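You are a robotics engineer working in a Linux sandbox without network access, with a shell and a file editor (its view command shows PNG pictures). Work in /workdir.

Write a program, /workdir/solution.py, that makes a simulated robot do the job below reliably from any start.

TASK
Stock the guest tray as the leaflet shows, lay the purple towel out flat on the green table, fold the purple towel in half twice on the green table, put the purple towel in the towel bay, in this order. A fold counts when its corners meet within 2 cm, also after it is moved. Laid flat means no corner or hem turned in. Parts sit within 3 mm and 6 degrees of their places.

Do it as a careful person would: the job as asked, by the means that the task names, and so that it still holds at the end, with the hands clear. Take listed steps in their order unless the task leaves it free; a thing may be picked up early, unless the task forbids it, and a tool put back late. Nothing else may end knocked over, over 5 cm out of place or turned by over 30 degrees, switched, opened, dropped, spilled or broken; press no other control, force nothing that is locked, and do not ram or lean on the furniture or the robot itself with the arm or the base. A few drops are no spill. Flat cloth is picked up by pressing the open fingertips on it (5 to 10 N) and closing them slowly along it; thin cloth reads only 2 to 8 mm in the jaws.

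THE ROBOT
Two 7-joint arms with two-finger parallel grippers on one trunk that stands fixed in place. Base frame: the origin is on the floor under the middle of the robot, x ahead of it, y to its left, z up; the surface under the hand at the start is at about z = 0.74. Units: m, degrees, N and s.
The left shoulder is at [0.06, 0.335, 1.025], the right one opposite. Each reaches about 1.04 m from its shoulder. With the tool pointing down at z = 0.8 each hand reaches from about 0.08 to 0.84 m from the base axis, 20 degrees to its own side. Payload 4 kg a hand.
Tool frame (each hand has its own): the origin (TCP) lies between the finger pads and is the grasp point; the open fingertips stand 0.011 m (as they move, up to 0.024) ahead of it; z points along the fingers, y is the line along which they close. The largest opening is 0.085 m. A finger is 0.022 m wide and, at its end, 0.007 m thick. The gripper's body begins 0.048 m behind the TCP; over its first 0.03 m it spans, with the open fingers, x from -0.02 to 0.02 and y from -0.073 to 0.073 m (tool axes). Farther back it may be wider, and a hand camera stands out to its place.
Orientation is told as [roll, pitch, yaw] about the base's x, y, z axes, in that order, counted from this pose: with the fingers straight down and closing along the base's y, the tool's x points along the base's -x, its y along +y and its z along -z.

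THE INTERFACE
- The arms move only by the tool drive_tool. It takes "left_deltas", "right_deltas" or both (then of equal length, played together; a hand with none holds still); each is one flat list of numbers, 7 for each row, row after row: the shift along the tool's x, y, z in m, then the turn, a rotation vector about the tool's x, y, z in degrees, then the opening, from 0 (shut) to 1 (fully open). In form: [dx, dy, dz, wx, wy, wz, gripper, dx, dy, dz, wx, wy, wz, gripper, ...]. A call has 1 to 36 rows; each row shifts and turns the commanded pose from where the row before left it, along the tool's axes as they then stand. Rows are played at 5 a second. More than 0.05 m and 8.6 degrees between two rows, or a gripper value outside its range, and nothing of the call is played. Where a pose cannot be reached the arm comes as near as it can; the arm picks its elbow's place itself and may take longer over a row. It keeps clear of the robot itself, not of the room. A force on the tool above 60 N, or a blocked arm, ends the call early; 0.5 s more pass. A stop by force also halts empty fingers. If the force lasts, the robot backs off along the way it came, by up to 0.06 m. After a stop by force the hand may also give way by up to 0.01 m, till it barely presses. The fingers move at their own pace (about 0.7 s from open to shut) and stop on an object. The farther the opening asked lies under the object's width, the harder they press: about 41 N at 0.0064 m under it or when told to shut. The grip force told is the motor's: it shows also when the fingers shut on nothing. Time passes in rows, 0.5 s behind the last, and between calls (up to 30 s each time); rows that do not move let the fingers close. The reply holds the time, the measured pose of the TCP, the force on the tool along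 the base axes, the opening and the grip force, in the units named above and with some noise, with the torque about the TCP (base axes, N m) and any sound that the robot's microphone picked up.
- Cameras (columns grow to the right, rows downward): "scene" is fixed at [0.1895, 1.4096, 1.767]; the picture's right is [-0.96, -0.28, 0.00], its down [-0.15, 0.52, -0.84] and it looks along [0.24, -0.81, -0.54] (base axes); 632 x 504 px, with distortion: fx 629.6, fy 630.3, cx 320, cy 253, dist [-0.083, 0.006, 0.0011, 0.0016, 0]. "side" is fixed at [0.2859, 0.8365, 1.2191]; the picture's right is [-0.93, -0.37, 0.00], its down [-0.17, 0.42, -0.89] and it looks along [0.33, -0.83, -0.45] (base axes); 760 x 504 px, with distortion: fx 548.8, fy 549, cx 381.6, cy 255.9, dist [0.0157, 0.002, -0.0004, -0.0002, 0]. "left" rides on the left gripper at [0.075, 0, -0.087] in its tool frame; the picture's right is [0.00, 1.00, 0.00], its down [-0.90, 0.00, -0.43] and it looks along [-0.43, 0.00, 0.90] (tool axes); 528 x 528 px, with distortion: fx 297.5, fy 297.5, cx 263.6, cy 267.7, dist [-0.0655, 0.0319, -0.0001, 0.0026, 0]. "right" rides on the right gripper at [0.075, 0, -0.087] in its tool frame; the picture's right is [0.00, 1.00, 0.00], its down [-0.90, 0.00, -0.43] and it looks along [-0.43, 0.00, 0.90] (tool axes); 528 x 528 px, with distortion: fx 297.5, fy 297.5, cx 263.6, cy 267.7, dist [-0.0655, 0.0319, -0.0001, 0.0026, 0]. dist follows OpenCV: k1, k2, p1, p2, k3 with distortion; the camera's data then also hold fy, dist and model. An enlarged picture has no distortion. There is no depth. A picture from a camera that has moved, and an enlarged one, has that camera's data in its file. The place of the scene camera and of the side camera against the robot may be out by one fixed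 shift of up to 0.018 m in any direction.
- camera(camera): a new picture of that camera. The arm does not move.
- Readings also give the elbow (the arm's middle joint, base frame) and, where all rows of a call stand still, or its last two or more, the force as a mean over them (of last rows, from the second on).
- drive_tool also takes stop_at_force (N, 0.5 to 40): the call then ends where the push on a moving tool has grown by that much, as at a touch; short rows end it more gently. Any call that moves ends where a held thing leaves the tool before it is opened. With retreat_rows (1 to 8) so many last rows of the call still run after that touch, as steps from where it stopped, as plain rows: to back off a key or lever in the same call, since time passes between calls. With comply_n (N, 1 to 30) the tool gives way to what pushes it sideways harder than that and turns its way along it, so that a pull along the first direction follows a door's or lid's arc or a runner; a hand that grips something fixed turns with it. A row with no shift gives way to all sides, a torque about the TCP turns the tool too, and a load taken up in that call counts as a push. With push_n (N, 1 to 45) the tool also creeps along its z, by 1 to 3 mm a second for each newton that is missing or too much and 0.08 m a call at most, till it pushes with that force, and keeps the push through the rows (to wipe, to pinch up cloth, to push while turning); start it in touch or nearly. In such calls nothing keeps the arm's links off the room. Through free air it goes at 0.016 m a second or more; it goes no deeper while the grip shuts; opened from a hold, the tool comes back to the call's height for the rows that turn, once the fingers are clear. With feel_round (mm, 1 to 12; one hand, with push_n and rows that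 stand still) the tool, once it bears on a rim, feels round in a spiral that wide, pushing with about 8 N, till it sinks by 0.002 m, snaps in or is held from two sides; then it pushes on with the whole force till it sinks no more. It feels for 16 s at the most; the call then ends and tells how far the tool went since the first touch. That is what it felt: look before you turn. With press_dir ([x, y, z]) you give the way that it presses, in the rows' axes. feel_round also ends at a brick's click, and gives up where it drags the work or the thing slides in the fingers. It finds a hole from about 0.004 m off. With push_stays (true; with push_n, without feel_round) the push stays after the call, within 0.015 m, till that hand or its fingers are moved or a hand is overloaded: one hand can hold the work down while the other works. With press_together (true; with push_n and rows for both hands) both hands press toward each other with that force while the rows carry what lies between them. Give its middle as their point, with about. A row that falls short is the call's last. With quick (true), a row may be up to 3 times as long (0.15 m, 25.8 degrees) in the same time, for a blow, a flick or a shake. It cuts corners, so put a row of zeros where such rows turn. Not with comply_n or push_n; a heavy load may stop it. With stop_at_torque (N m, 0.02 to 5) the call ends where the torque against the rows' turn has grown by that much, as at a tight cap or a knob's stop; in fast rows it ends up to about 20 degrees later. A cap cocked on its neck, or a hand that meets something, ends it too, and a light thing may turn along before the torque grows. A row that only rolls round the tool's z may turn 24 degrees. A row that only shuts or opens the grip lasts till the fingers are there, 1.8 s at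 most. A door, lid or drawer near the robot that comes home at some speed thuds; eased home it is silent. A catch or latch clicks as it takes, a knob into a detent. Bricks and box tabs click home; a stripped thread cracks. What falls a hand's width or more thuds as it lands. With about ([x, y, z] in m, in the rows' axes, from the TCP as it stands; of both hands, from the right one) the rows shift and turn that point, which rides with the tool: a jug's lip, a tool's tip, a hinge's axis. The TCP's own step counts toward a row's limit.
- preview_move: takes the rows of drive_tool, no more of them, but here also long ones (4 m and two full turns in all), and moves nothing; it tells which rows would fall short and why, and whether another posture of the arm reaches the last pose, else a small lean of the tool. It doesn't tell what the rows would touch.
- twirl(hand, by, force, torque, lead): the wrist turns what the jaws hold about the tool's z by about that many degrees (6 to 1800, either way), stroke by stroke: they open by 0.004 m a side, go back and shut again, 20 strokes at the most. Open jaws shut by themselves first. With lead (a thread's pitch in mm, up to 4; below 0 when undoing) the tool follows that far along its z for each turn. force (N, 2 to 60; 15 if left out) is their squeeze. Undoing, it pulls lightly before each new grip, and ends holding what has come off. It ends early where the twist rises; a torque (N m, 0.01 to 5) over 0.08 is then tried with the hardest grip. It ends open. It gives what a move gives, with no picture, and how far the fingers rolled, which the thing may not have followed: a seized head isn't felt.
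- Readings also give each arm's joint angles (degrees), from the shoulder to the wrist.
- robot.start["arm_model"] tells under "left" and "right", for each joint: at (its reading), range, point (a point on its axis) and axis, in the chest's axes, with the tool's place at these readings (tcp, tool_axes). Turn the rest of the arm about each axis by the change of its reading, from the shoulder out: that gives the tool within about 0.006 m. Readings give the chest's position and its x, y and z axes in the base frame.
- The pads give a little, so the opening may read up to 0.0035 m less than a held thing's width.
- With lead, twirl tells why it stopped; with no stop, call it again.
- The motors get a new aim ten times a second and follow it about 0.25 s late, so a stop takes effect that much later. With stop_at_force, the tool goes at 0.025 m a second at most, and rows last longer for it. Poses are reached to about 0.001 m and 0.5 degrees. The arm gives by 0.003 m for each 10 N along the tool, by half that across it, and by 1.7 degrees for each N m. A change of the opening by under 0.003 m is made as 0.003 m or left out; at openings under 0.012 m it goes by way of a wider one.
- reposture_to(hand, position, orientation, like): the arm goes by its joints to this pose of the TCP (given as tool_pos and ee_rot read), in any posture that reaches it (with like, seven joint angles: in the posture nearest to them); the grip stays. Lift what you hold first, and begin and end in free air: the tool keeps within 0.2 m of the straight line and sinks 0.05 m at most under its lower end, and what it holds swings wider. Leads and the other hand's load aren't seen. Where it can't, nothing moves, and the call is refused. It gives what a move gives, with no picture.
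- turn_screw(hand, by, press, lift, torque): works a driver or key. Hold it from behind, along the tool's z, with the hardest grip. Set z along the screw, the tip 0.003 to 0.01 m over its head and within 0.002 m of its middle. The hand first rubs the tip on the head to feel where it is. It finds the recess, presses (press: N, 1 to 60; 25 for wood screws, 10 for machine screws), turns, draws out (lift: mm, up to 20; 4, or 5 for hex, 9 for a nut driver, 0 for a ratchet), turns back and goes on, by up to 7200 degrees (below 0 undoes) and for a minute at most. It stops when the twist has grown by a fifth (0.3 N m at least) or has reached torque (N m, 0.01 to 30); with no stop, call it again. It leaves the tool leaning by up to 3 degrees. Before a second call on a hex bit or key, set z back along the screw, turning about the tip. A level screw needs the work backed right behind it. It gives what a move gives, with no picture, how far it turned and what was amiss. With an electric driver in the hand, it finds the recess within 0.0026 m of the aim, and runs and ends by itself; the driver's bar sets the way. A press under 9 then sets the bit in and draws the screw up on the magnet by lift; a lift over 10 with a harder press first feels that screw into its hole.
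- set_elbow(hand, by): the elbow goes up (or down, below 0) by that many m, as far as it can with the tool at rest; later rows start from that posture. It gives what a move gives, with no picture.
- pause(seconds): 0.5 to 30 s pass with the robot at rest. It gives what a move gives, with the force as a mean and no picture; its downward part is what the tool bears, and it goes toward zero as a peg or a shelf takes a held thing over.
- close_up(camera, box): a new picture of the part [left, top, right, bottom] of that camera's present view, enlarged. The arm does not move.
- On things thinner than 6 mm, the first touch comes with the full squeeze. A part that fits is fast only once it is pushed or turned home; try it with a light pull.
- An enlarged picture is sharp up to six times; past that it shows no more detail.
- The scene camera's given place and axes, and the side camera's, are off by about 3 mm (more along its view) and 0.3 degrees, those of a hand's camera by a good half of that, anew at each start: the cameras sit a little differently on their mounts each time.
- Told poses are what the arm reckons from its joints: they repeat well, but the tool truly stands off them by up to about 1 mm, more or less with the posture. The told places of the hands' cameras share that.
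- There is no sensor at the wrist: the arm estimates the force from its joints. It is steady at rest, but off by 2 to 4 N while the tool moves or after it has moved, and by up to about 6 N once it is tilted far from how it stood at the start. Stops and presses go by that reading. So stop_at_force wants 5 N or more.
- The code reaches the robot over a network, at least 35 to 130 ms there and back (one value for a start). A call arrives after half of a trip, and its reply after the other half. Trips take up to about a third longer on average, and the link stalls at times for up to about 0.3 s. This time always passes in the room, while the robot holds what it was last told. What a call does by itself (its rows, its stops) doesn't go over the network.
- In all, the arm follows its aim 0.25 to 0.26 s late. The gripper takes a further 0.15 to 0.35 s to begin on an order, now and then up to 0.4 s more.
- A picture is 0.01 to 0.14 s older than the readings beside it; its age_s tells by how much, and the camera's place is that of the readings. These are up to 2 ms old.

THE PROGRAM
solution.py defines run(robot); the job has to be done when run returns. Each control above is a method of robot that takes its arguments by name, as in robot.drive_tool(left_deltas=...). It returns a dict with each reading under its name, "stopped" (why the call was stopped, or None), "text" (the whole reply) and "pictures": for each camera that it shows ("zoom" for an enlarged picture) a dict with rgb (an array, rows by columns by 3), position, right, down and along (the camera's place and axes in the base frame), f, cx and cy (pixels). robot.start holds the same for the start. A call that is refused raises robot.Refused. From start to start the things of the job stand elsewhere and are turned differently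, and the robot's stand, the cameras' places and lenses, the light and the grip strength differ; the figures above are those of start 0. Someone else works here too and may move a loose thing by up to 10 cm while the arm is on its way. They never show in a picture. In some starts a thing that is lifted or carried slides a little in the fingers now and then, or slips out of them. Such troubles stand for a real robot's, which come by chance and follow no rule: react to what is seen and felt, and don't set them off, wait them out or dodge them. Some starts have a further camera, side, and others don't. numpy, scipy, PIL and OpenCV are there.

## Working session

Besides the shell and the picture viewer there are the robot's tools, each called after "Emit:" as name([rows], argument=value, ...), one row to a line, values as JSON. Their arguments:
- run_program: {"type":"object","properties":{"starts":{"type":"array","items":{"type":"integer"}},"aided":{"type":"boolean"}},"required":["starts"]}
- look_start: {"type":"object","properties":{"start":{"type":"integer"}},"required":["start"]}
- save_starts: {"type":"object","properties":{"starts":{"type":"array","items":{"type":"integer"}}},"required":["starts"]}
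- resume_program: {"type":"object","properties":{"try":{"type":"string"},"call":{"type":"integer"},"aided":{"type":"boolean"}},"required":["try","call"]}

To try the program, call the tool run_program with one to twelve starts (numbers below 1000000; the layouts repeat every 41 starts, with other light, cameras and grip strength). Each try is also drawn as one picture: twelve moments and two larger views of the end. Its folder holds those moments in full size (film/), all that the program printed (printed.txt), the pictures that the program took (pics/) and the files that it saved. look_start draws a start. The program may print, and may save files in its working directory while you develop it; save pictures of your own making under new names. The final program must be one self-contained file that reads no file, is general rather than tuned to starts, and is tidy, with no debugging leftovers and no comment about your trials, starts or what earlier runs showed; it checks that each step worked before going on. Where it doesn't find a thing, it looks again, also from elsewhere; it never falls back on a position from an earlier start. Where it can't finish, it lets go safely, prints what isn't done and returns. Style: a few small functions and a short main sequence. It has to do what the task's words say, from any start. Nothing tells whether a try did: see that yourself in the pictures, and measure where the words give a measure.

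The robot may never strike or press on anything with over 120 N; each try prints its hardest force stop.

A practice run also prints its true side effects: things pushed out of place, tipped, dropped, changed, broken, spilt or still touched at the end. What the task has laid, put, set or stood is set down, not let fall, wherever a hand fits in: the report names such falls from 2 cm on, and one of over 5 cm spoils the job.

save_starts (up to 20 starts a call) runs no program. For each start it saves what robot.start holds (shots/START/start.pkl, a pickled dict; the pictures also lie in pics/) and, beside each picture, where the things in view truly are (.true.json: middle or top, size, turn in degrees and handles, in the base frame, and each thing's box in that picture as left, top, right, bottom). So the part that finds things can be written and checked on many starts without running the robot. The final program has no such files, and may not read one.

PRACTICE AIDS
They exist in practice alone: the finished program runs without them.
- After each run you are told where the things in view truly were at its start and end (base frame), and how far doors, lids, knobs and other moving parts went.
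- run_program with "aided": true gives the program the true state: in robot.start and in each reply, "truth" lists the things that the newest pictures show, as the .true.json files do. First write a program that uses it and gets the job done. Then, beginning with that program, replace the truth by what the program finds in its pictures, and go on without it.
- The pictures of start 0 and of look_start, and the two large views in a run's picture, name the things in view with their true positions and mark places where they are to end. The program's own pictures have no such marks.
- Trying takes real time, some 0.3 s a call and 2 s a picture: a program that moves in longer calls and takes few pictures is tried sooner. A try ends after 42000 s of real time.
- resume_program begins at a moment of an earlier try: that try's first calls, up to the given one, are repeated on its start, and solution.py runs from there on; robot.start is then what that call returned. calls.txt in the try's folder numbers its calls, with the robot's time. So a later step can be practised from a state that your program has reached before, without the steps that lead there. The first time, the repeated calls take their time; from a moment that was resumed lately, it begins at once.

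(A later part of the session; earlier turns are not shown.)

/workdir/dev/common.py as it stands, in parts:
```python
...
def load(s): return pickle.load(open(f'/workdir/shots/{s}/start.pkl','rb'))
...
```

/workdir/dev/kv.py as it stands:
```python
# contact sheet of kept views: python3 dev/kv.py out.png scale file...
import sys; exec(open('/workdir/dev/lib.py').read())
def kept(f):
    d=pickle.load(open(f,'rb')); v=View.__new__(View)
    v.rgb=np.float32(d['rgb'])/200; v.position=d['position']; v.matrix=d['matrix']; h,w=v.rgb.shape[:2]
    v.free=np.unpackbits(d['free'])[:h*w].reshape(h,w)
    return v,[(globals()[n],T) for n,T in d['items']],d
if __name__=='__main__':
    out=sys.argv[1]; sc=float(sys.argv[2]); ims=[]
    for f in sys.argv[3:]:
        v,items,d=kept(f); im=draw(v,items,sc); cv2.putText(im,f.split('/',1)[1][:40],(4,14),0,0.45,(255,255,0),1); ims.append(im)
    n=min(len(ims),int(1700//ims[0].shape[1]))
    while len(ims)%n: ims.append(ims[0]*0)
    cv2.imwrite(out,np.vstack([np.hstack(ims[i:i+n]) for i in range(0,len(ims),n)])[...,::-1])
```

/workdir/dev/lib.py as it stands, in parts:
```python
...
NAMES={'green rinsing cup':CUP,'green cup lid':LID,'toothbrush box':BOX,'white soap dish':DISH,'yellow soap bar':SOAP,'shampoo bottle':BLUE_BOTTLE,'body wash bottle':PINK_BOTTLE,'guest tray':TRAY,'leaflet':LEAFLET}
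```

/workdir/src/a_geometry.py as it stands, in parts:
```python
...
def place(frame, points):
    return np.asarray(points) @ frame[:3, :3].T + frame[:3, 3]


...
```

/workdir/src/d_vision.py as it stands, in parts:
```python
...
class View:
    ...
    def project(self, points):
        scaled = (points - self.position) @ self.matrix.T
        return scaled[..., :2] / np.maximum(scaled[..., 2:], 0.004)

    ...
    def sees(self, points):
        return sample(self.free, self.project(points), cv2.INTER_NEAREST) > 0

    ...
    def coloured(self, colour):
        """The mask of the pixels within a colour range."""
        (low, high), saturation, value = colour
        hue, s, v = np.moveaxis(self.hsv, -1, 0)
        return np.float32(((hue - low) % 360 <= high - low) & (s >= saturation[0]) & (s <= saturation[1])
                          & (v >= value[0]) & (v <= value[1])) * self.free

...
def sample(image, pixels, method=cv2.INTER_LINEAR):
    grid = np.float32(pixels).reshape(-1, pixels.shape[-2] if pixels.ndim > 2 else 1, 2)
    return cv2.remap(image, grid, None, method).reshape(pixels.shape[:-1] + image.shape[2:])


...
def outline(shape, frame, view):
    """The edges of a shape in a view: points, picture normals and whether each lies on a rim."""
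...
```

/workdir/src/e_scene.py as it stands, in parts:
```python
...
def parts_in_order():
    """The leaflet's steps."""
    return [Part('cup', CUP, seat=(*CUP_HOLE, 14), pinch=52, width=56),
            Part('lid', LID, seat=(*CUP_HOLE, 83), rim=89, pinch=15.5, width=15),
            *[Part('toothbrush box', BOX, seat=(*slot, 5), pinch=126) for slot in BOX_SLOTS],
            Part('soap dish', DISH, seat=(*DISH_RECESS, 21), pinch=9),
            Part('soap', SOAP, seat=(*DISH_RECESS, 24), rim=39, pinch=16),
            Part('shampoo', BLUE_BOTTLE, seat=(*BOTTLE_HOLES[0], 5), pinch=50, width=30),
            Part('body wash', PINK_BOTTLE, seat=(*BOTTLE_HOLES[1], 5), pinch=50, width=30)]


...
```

View /workdir/view/a.png

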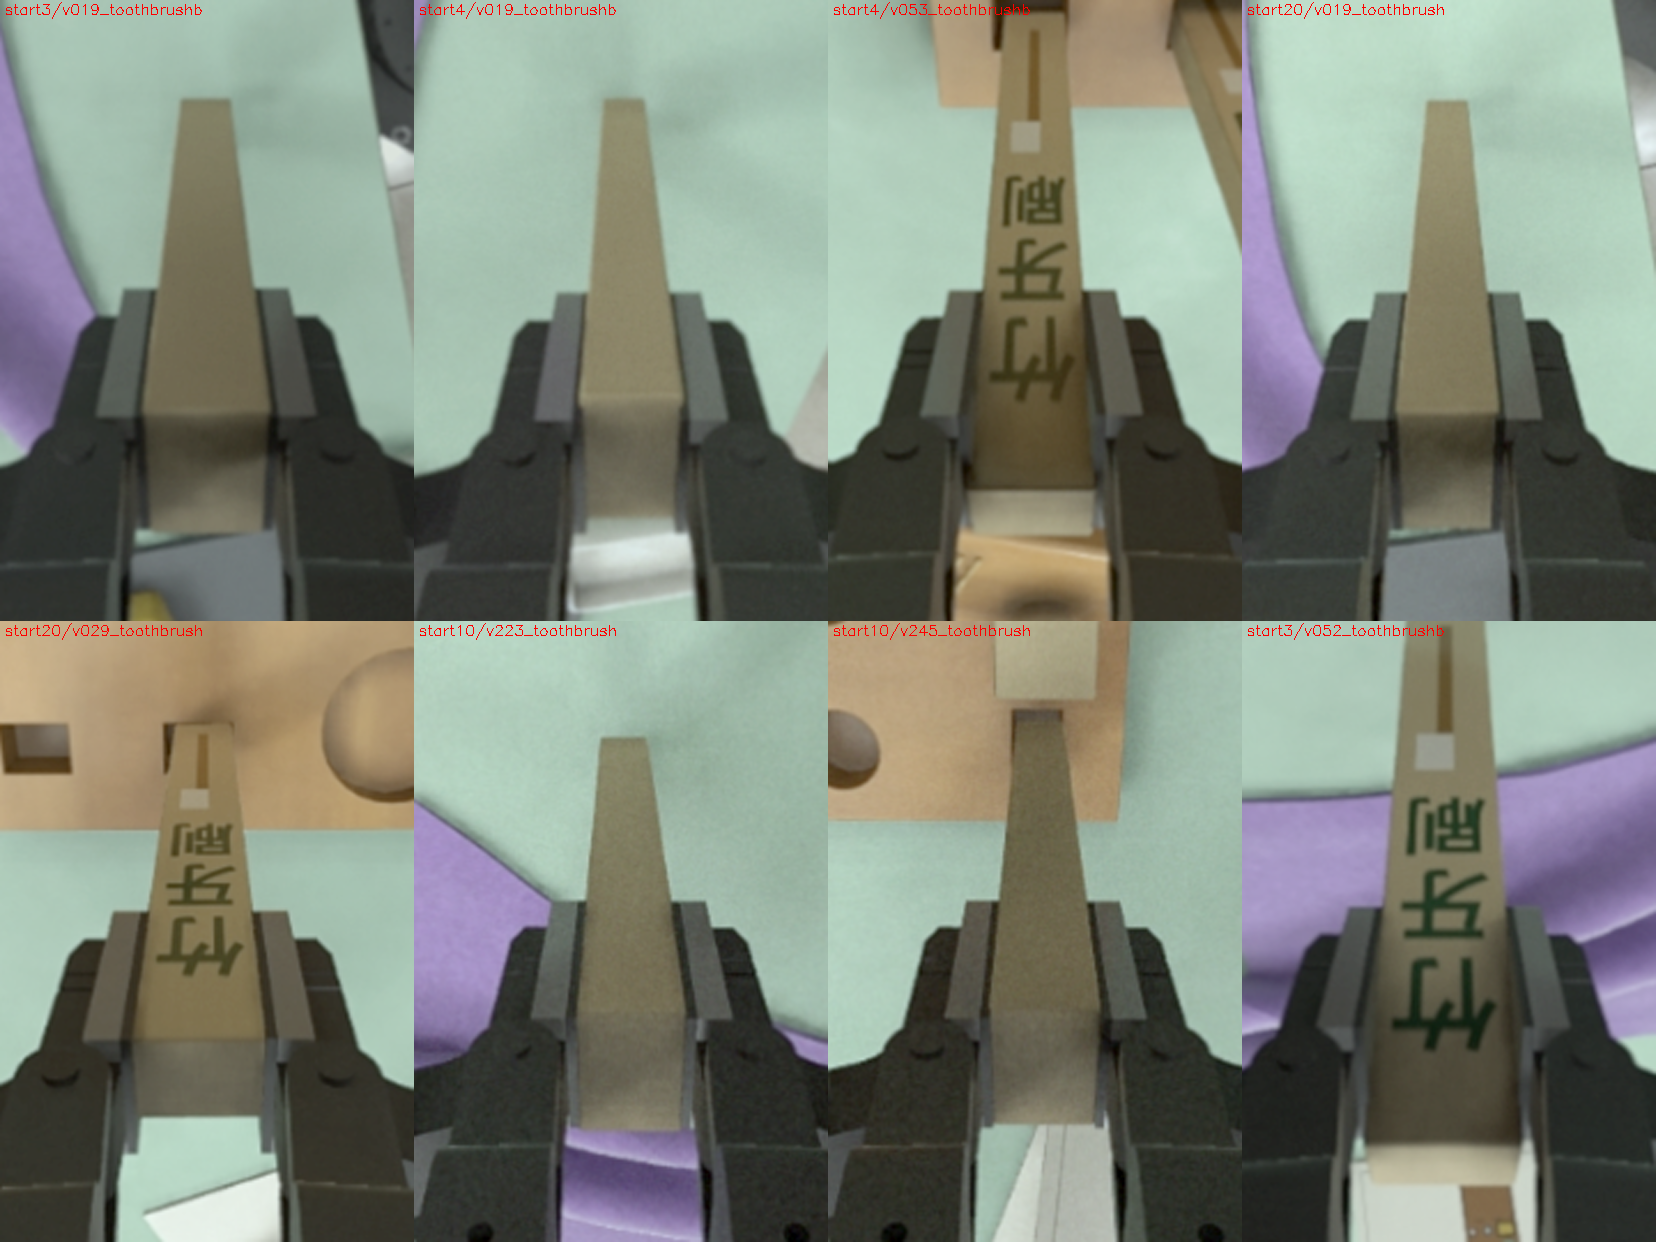

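```bash
cd /workdir && for s in 11; do echo "== $s"; grep -v "update\|  level\| exp " runs/015_start$s/printed.txt | cut -c1-215 | sed 's/toothbrush //g; s/  */ /g' | head -64; done; grep -h "lowered\|felt\|Trouble" runs/015_start{6,10}/printed.txt | cut -c1-130| sed 's/toothbrush //g; s/  */ /g'
```

```text
== 11
[11 10 43] squeeze 0.005
[12 10 56] relay box left 0.11 [524. 88. 740.] yaw 90.0 tilt 0.0 grip [ 0. 0. 149.4] yaw 180.0 tilt 180.0
[14 21 62] close box 0.87 [596.9 276.3 747.6] yaw 89.7 tilt 1.5
[17 26 73] grip box 0.018 0.0178 26.7 [0.6 0.2 1.5] r[-0.3 0.2 -0. ] [13.9, 39.0, 14.0, 79.7, -10.2, 62.8, 91.8]
[19 29 84] in hand box 0.75 [-2.7 -0.8 0.3] r[ 0.3 0.5 -0. ] | slid 0.77 [-2.8 -0.9 1.3] r[ 0.4 0.7 -0.1] | servo [0.5 0.5 0.9] r[-0.4 0.3 0. ]
[21 33 94] set down -1.8 [-1.1, -0.4, 4.6]
[22 34 98] seat box 0.66 grip [ 0. 0. 149.] yaw -90.0 tilt 180.0
[24 39 108] close box 0.82 [520.6 86.3 739.8] yaw 90.1 tilt 0.4
[27 44 118] grip box 0.024 0.0233 26.8 [ 0.8 -0.7 -1.3] r[ 0.2 0.2 -0.1] [51.6, 50.7, 22.8, 58.5, -18.3, 73.6, -31.3]
[29 50 137] in hand box 0.17 [-2.1 2.6 1.6] r[-0. -0.3 0. ] | slid 0.22 [-4.8 1.5 10.7] r[ 0.2 -5. 0. ] | servo [-1.2 0.7 1.1] r[ 0.1 -0.3 -0.1]
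[29 50 137] tray 0.89 [ 507. -522.2 739.8] yaw -50.9 tilt 0.2 seat moved [ 0.6 -0.9 -0.4]
[31 53 146] lowered box 22.2 [0.0, 0.2, -0.9] [14.0, 50.2, 55.3, 70.1, -40.5, 78.9, -102.7]
[32 70 210] felt 21.2 [0.9 1.5] None
[35 72 217] in hand box 0.29 [-2.1 -0. 1.3] r[ 0.2 -0.1 -0. ] | slid 0.34 [-5.2 0.5 11.2] r[ 0.4 -4.7 -0. ] | servo [-1. 2.3 6. ] r[-0.7 -0.1 0.7]
[35 72 217] tray 0.9 [ 507.3 -522.3 739.8] yaw -50.9 tilt 0.2 seat moved [ 0.2 -0. -0.1]
[37 75 226] lowered box 21.1 [-0.7, 0.4, 0.8] [13.2, 49.8, 53.5, 69.7, -39.2, 79.1, -104.4]
[38 92 290] felt 20.8 [-3. 2.6] None
[41 94 298] in hand box 0.31 [-2.9 -0.4 1.5] r[ 0.2 -0.2 -0. ] | slid 0.38 [-27.9 1.4 1.5] r[ 0. -14.8 0. ] | servo [-1.3 2.8 6.1] r[-1.2 0. 0.7]
[41 94 298] tray 0.9 [ 506.1 -521.6 739.9] yaw -50.4 tilt 0.2 seat moved [-1.8 1.8 -0. ]
[43 97 306] lowered box 19.0 [-0.2, -0.1, 1.2] [12.4, 49.6, 51.5, 69.1, -37.5, 79.5, -105.0]
[44 98 312] again 19.0
[45 116 377] felt 18.2 [-1.4 4.2] None
Trouble: the box would not go into its seat
[51 123 401] in hand box 0.74 [-1. -1.2 -0.3] r[ 0.2 0.1 -0. ] | slid 0.74 [-0.8 -1.2 -0.3] r[ 0.2 0.1 -0. ] | servo [-2.2 -2. -2.9] r[-0.6 0. 0.1]
[53 127 411] set down -1.9 [-1.1, 1.3, -0.7]
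[66 144 459] seat box 0.68 grip [ 0. 0. 149.] yaw 90.0 tilt 180.0
[68 152 468] close box 0.88 [522.5 87.5 737.8] yaw -50.6 tilt 0.2
[71 157 478] grip box 0.024 0.0233 27.5 [ 2.3 1.6 -2.8] r[0.5 0. 0.3] [50.3, 51.2, 21.2, 56.8, -17.5, 74.7, 7.8]
[73 164 500] in hand box 0.22 [-1.2 2.5 0.8] r[ 0. -0.6 0. ] | slid 0.3 [-27.1 2.1 2.5] r[ -0. -14.6 -0. ] | servo [-0.2 -0.6 -0.5] r[-0.3 -0.1 -0.1]
[73 164 500] tray 0.89 [ 506.3 -521.4 740. ] yaw -50.4 tilt 0.2 seat moved [ 0.8 -1. -0.1]
[75 167 509] lowered box 23.8 [-1.0, 0.1, -0.5] [15.8, 52.1, 60.7, 69.8, -44.3, 81.8, -100.7]
[76 184 573] felt 22.7 [-0.6 -0.2] None
[79 186 581] in hand box 0.27 [0.5 1.2 0.6] r[-0. 0.1 -0.1] | slid 0.39 [-27.6 1.8 -2.9] r[ 0.1 -16.2 -0. ] | servo [1.3 1.7 6.8] r[-0.8 0.2 0.2]
[79 186 581] tray 0.9 [ 506.3 -521.6 740. ] yaw -50.3 tilt 0.2 seat moved [-0.1 -0. -0.1]
[81 189 590] lowered box 22.8 [-0.7, 0.1, -0.3] [15.0, 51.4, 58.4, 69.7, -42.5, 81.3, -101.4]
[82 206 654] felt 22.0 [0.7 2.8] None
[85 208 662] in hand box 0.19 [ 0.5 -1.8 0. ] r[ 0.3 0.1 -0. ] | slid 0.3 [-25.1 -2.2 -2.6] r[ -0.1 -15.3 -0. ] | servo [-1.2 1.9 5.4] r[-0.8 -0.2 0.3]
[85 208 663] tray 0.89 [ 506. -521.3 739.9] yaw -50.3 tilt 0.2 seat moved [-0.3 0.2 -0.1]
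[87 211 671] lowered box 22.3 [0.9, -1.0, 1.7] [14.2, 50.7, 56.1, 69.5, -41.1, 80.5, -102.4]
[88 228 733] felt 21.6 [1.8 2.9] None
Trouble: the box would not go into its seat
[94 235 757] in hand box 0.43 [-4.7 -0. 2.1] r[ 0. -0.5 -0. ] | slid 0.47 [-7.4 -0.4 10.3] r[-0.4 -3.8 -0.1] | servo [ 0.2 -0.4 -0.7] r[-0.2 -0.3 0.1]
[96 239 766] set down -1.8 [-1.1, 1.6, 2.3]
[109 256 815] seat box 0.68 grip [ 0. 0. 149.] yaw -90.0 tilt 180.0
[111 262 823] close box 0.84 [327.3 -47.8 737.3] yaw 130.1 tilt 0.2
[114 268 835] grip box 0.024 0.0233 21.8 [-0.2 0.4 -0.4] r[ 0.4 -0. -0. ] [81.9, 28.2, 50.3, 112.1, -27.8, 52.5, 22.5]
[116 276 857] in hand box 0.4 [0.2 1.1 1.3] r[-0.2 0.1 0. ] | slid 0.39 [-0.2 1. 2.4] r[-0.2 0.4 0.1] | servo [ 0. -0.2 1.8] r[ 0. -0.3 -0.2]
[116 276 857] tray 0.9 [ 506.3 -521.2 739.7] yaw -50.3 tilt 0.2 seat moved [ 0.8 -0.9 -0.3]
[118 281 871] lowered box -0.4 [-0.6, 0.5, -0.4] [20.5, 62.0, 78.8, 72.6, -60.3, 88.9, -91.2]
[121 283 879] check box 0.47 [ 0.8 -0.4 -0.2] yaw -0.6 tilt 0.5 TRUE err [-0.6 0.9 -0.6] yaw 130.0 tilt 0 z 0.825
[122 283 880] relay box left 0.11 [524. 88. 740.] yaw 90.0 tilt 0.0 grip [ 0. 0. 149.4] yaw 180.0 tilt 180.0
[124 286 886] close box 0.87 [598. 332. 746.4] yaw 89.4 tilt 0.6
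[127 292 898] grip box 0.018 0.0166 26.0 [0.1 0.8 0.3] r[-0.1 -0.1 0.1] [-3.7, 38.5, -5.8, 80.0, 4.2, 61.8, 87.2]
[129 295 911] in hand box 0.7 [-1.3 -0.1 1.5] r[ 0. 0.7 -0. ] | slid 0.73 [-1.6 -0.2 2.6] r[ 0. 1. -0.] | servo [0.1 1.3 1.4] r[-0.1 0. -0. ]
[131 298 919] set down -1.9 [-1.1, -1.2, 4.2]
[132 300 923] seat box 1.26 grip [ 0. 0. 149.4] yaw -0.0 tilt 180.0
[134 307 939] close box 0.84 [520.9 85.6 733.4] yaw 90.4 tilt 1.0
[137 312 950] grip box 0.018 0.0166 24.7 [ 0.7 2.2 -0.4] r[0.1 0. 0.3] [56.2, 52.9, 34.9, 57.9, -28.1, 76.6, 63.9]
[139 319 970] in hand box 0.71 [-1.1 -0.2 2.5] r[-0. 0.6 0. ] | slid 0.71 [ 3.9 -0.1 7.8] r[-0.1 5.2 -0. ] | servo [ 0.1 -0.3 0.3] r[-0. 0.1 0.3]
[139 319 970] tray 0.87 [ 506. -520.1 739.9] yaw -50.3 tilt 0.3 seat moved [-0.2 0.9 0.1]
[141 320 974] in hand box 0.73 [ 0.1 -0. 0.7] r[-0.1 0.3 -0. ] | slid 0.75 [0. 0.4 1. ] r[-0.2 0.4 -0. ] | servo [ 0.3 -0.6 0.1] r[0.2 0.2 0.2]
[141 320 974] tray 0.88 [ 505.9 -519.9 740. ] yaw -50.3 tilt 0.3 seat moved [-0.1 0.3 0.1]
[143 325 988] lowered box -2.3 [-1.6, 1.2, 3.4] [-1.4, 50.8, 29.6, 59.5, -22.8, 74.4, 156.9]
[146 327 997] check box 0.82 [ 2.5 -1.6 -0.1] yaw -0.1 tilt 0.9 TRUE err [ 0.2 -0.8 -0.5] yaw -51.0 tilt 0 z 0.825
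[33 54 147] lowered box 18.7 [0.4, -1.0, 1.6] [-13.9, 55.9, -11.3, 41.5, 10.2, 83.6, 97.0]
[35 73 218] felt 17.7 [-2.6 -1.5] None
[40 77 234] lowered box 18.5 [0.2, -1.4, 0.8] [-13.1, 56.1, -10.7, 41.4, 10.9, 83.9, 95.4]
[42 96 305] felt 17.5 [0.5 1.3] None
[47 102 323] lowered box 17.4 [0.4, -1.5, -0.3] [-13.5, 55.1, -11.4, 43.8, 11.0, 81.3, 96.3]
[49 120 393] felt 16.6 [ 1.3 -0.1] None
Trouble: the box would not go into its seat
[80 165 514] lowered box 18.7 [1.0, -2.0, 1.4] [-15.7, 56.6, -17.8, 40.7, 15.5, 84.4, 94.9]
[82 184 585] felt 17.6 [1.7 1.3] None
[87 189 600] lowered box 18.4 [1.4, -1.6, 0.6] [-15.6, 56.1, -17.4, 42.0, 15.6, 83.1, 95.4]
[89 208 670] felt 17.2 [0.8 1.8] None
[94 212 686] lowered box 18.3 [0.5, -1.1, -0.3] [-15.4, 56.4, -17.3, 41.6, 15.1, 83.7, 96.1]
[96 231 754] felt 17.3 [1.9 2.5] None
Trouble: the box would not go into its seat
[125 274 871] lowered box 21.2 [-0.1, -0.4, 0.1] [-17.3, 57.2, -21.3, 40.8, 18.1, 84.4, 94.4]
[126 290 933] felt -0.4 [-0.7 -0.3] stopped in row 5 (right hand): it sank and bears again, or is held from two sides; the command
Trouble: the box does not sit in its place
[152 323 1018] lowered box -0.8 [-0.2, -0.9, 5.2] [-16.9, 57.4, -19.2, 43.9, 17.1, 80.8, 94.5]
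Trouble: the box does not sit in its place
[31 58 158] lowered box -1.7 [-1.5, 1.1, 5.0] [-3.5, 52.0, 22.1, 55.1, -18.4, 76.6, -39.0]
Trouble: the box does not sit in its place
[57 97 252] lowered box 16.9 [-0.1, 1.6, 2.0] [-1.8, 51.3, 25.4, 53.9, -19.9, 78.4, -38.9]
[59 116 324] felt 16.0 [-0. 1.7] None
[64 121 342] lowered box 16.1 [-1.0, 0.1, -0.7] [-2.5, 51.7, 24.2, 53.1, -19.1, 79.5, -39.6]
Trouble: the box does not sit in its place
[91 164 451] lowered box 17.7 [-0.6, -1.1, 1.3] [-0.7, 51.8, 28.4, 53.7, -22.2, 79.3, -37.9]
[93 183 521] felt 16.8 [-0.8 0.6] None
[100 190 543] lowered box 15.3 [-1.6, -0.8, 0.1] [-3.5, 53.4, 26.2, 49.9, -22.4, 83.3, -38.5]
[102 209 612] felt 14.0 [-2.4 0.7] None
[107 214 630] lowered box 15.2 [-1.4, 1.0, -0.2] [-4.5, 53.4, 24.4, 49.6, -21.7, 83.1, -37.8]
[109 234 704] felt -7.0 [-1.7 2.6] None
[132 272 808] lowered box 18.4 [-1.1, 0.7, -0.3] [1.5, 60.8, 38.7, 36.0, -33.6, 90.1, -130.2]
[134 291 881] felt 17.9 [-0.4 4.5] None
[139 296 898] lowered box 17.6 [0.7, -1.9, 1.3] [1.0, 61.1, 37.2, 34.9, -32.0, 90.5, -131.2]
[141 315 975] felt 17.2 [1.3 1.8] None
[146 320 991] lowered box 17.2 [0.1, 0.9, 0.0] [0.6, 60.9, 35.7, 35.1, -30.7, 89.9, -131.5]
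[148 339 1066] felt 16.5 [-1.9 0.7] None
Trouble: the box would not go into its seat
[178 392 1205] lowered box 21.5 [0.0, -1.5, 0.6] [2.6, 61.5, 43.3, 35.2, -36.6, 91.5, -130.2]
[179 409 1269] felt 20.7 [-0.9 1.7] None
Trouble: the right hand fell short
[210 461 1402] lowered box 22.0 [-2.8, 1.2, 0.0] [4.7, 63.1, 54.1, 35.8, -46.4, 93.6, -127.7]
[211 478 1464] felt 21.1 [2.1 0.9] None
[216 483 1480] lowered box 20.7 [-0.8, 2.3, 0.7] [3.6, 63.2, 51.1, 34.2, -43.7, 94.3, -128.9]
[217 500 1545] felt 19.8 [-0.4 1. ] None
Trouble: the right hand fell short
[247 552 1673] lowered box 20.9 [-1.1, 0.0, 0.6] [5.9, 64.5, 60.3, 35.8, -51.6, 95.3, -126.0]
[248 562 1709] felt -0.2 [0.2 3.6] stopped in row 5 (right hand): it sank and bears again, or is held from two sides; the commande
Trouble: the box does not sit in its place
```

```bash
cd /workdir && ls runs/015_start11/film runs/015_start11/s*.pkl; python3 - <<'EOF'
import pickle
for n in (181,183):
    d=pickle.load(open(f'runs/015_start11/s{n}.pkl','rb')); print(d['latest']['text'][:1500]); print()
EOF
```

```text
runs/015_start11/s011.pkl
runs/015_start11/s046.pkl
runs/015_start11/s089.pkl
runs/015_start11/s181.pkl
runs/015_start11/s183.pkl
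runs/015_start11/s185.pkl
runs/015_start11/s187.pkl

runs/015_start11/film:
00_0s.png
01_18s.png
02_31s.png
03_50s.png
04_98s.png
05_137s.png
06_156s.png
07_206s.png
08_256s.png
09_307s.png
10_342s.png
11_394s.png
clock: 389.4
left_tool_pos: [0.4947, 0.2022, 0.9407]
left_ee_rot: [0.0, 0.2, 141.8]
left_force: [0.4, 0.5, -0.7]
left_ft_torque: [-0.17, -0.01, -0.14]
left_width: 0.0851
left_grip_force: 0.1
left_joint angles: [4.2, 26.5, -17.6, 94.0, 8.8, 60.7, 13.9]
left_elbow: [0.2459, 0.3221, 1.4021]
right_tool_pos: [0.5259, 0.0811, 0.8431]
right_ee_rot: [0.1, 0.0, 120.1]
right_force: [-0.6, 0.4, 0.7]
right_ft_torque: [-0.19, -0.1, -0.04]
right_width: 0.0544
right_grip_force: 0.1
right_joint angles: [66.8, 65.6, 68.2, 62.9, -58.3, 83.6, -70.5]
right_elbow: [0.2199, 0.0212, 1.193]
right hand out of reach, approached as far as the arm can: row 12 (row 12: the arm would meet the other arm; short by 0.005 m and 0.0 degrees)
left joints allow a turn about the tool's z of: [10.0, -230.0]
right joints allow a turn about the tool's z of: [110.0, -300.0]
chest position: [-0.0, -0.0001, 1.0248]
chest axes: [[1.0, 0.0, 0.0], [0.0, 1.0, 0.0], [0.0, 0.0, 1.0]]

clock: 391.0
left_tool_pos: [0.4945, 0.2025, 0.9525]
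left_ee_rot: [0.0, 0.2, 141.8]
left_force: [0.4, -0.5, -0.5]
left_ft_torque: [0.01, 0.2, -0.02]
left_width: 0.0851
left_grip_force: 0.2
left_joint angles: [4.0, 25.7, -17.7, 92.9, 8.5, 62.6, 14.2]
left_elbow: [0.24, 0.3228, 1.4052]
left hand out of reach, approached as far as the arm can: row 1 (row 1: the arm would meet the other arm; short by 0.005 m and 0.0 degrees)
right_tool_pos: [0.5259, 0.0812, 0.8432]
right_ee_rot: [0.1, 0.0, 120.1]
right_force: [-0.6, 0.6, 0.9]
right_ft_torque: [-0.23, -0.1, -0.04]
right_width: 0.0544
right_grip_force: 0.1
right_joint angles: [66.8, 65.6, 68.2, 62.9, -58.2, 83.6, -70.5]
right_elbow: [0.2199, 0.0212, 1.193]
left joints allow a turn about the tool's z of: [0.0, -230.0]
chest position: [-0.0, -0.0001, 1.0248]
chest axes: [[1.0, 0.0, 0.0], [0.0, 1.0, 0.0], [0.0, 0.0, 1.0]]
```

```bash
cd /workdir && cat > dev/t13.py <<'EOF'
exec(open('/workdir/dev/kv.py').read().split("if __name__")[0])
from collections import defaultdict
S=defaultdict(list)
for f in sorted(glob.glob('runs/01[45]_start*/v*_close.pkl')+glob.glob('runs/01[45]_start*/v*_relay.pkl')):
    v,items,d=kept(f); shape,frame=items[0]
    p,n,r=outline(shape,frame,v); mid=place(frame,shape.middle); q=p+0.35*(mid-p); q=q[v.sees(q)]
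    if len(q)<10: continue
    hsv=sample(v.hsv,v.project(q),cv2.INTER_NEAREST); fill=sample(v.coloured(shape.colour),v.project(q)).mean()
    S[[k for k,x in NAMES.items() if x is shape][0]].append((fill,f[5:36],np.percentile(hsv,[20,80],axis=0).T.ravel()))
for k,L in S.items():
    print(k,len(L),NAMES[k].colour,np.percentile([l[0] for l in L],[10,50]))
    for l in sorted(L,key=lambda l:l[0])[:(9 if 'box' in k else 3)]: print('  %.2f'%l[0],l[1],np.round(l[2],2))
EOF
python3 dev/t13.py
```

```text
green rinsing cup 12 ((125, 175), (0.18, 0.6), (0.08, 0.62)) [0.8564 0.9673]
  0.81 014_start0/v024_cup_close.pkl [146.06 153.77   0.25   0.3    0.24   0.33]
  0.85 014_start5/v024_cup_close.pkl [143.74 151.88   0.26   0.29   0.22   0.31]
  0.92 014_start2/v014_cup_close.pkl [143.74 150.75   0.29   0.34   0.2    0.29]
green cup lid 13 ((110, 190), (0.02, 0.32), (0.5, 1.5)) [0.3957 0.9377]
  0.39 014_start2/v050_lid_relay.pkl [144.84 153.5    0.19   0.26   0.26   0.54]
  0.39 014_start5/v042_lid_relay.pkl [148.93 154.33   0.18   0.26   0.33   0.53]
  0.43 014_start0/v043_lid_relay.pkl [148.71 155.85   0.17   0.27   0.29   0.54]
toothbrush box 75 ((37, 80), (0.14, 0.48), (0.35, 1.3)) [0.5714 1.    ]
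  0.19 015_start3/v019_toothbrushbox_r [46.18 50.31  0.33  0.37  0.31  0.35]
  0.21 014_start5/v067_toothbrushbox_r [51.08 53.84  0.33  0.34  0.32  0.35]
  0.23 015_start3/v024_toothbrushbox_c [47.34 66.18  0.27  0.35  0.25  0.36]
  0.28 015_start11/v094_toothbrushbox_ [49.97 77.67  0.25  0.38  0.26  0.4 ]
  0.42 015_start10/v223_toothbrushbox_ [47.79 53.89  0.32  0.36  0.33  0.37]
  0.44 015_start10/v154_toothbrushbox_ [50.75 54.99  0.32  0.35  0.32  0.38]
  0.52 014_start0/v108_toothbrushbox_r [ 69.99 107.64   0.2    0.23   0.34   0.39]
  0.57 015_start10/v050_toothbrushbox_ [39.64 46.01  0.43  0.5   0.38  0.53]
  0.57 015_start10/v084_toothbrushbox_ [39.09 47.93  0.41  0.51  0.39  0.53]
white soap dish 3 ((0, 360), (0, 0.15), (0.55, 1.5)) [0.8079 1.    ]
  0.76 015_start11/v154_soapdish_relay [110.84 124.1    0.05   0.06   0.55   0.72]
  1.00 015_start11/v149_soapdish_close [125.46 134.93   0.05   0.06   0.7    0.82]
  1.00 015_start11/v159_soapdish_close [139.85 172.43   0.05   0.06   0.77   1.01]
yellow soap bar 2 ((38, 75), (0.42, 1), (0.45, 1.5)) [1. 1.]
  1.00 015_start11/v172_soap_close.pkl [50.7  51.43  0.58  0.63  0.73  0.86]
  1.00 015_start11/v177_soap_relay.pkl [49.37 53.8   0.62  0.67  0.55  0.6 ]
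```

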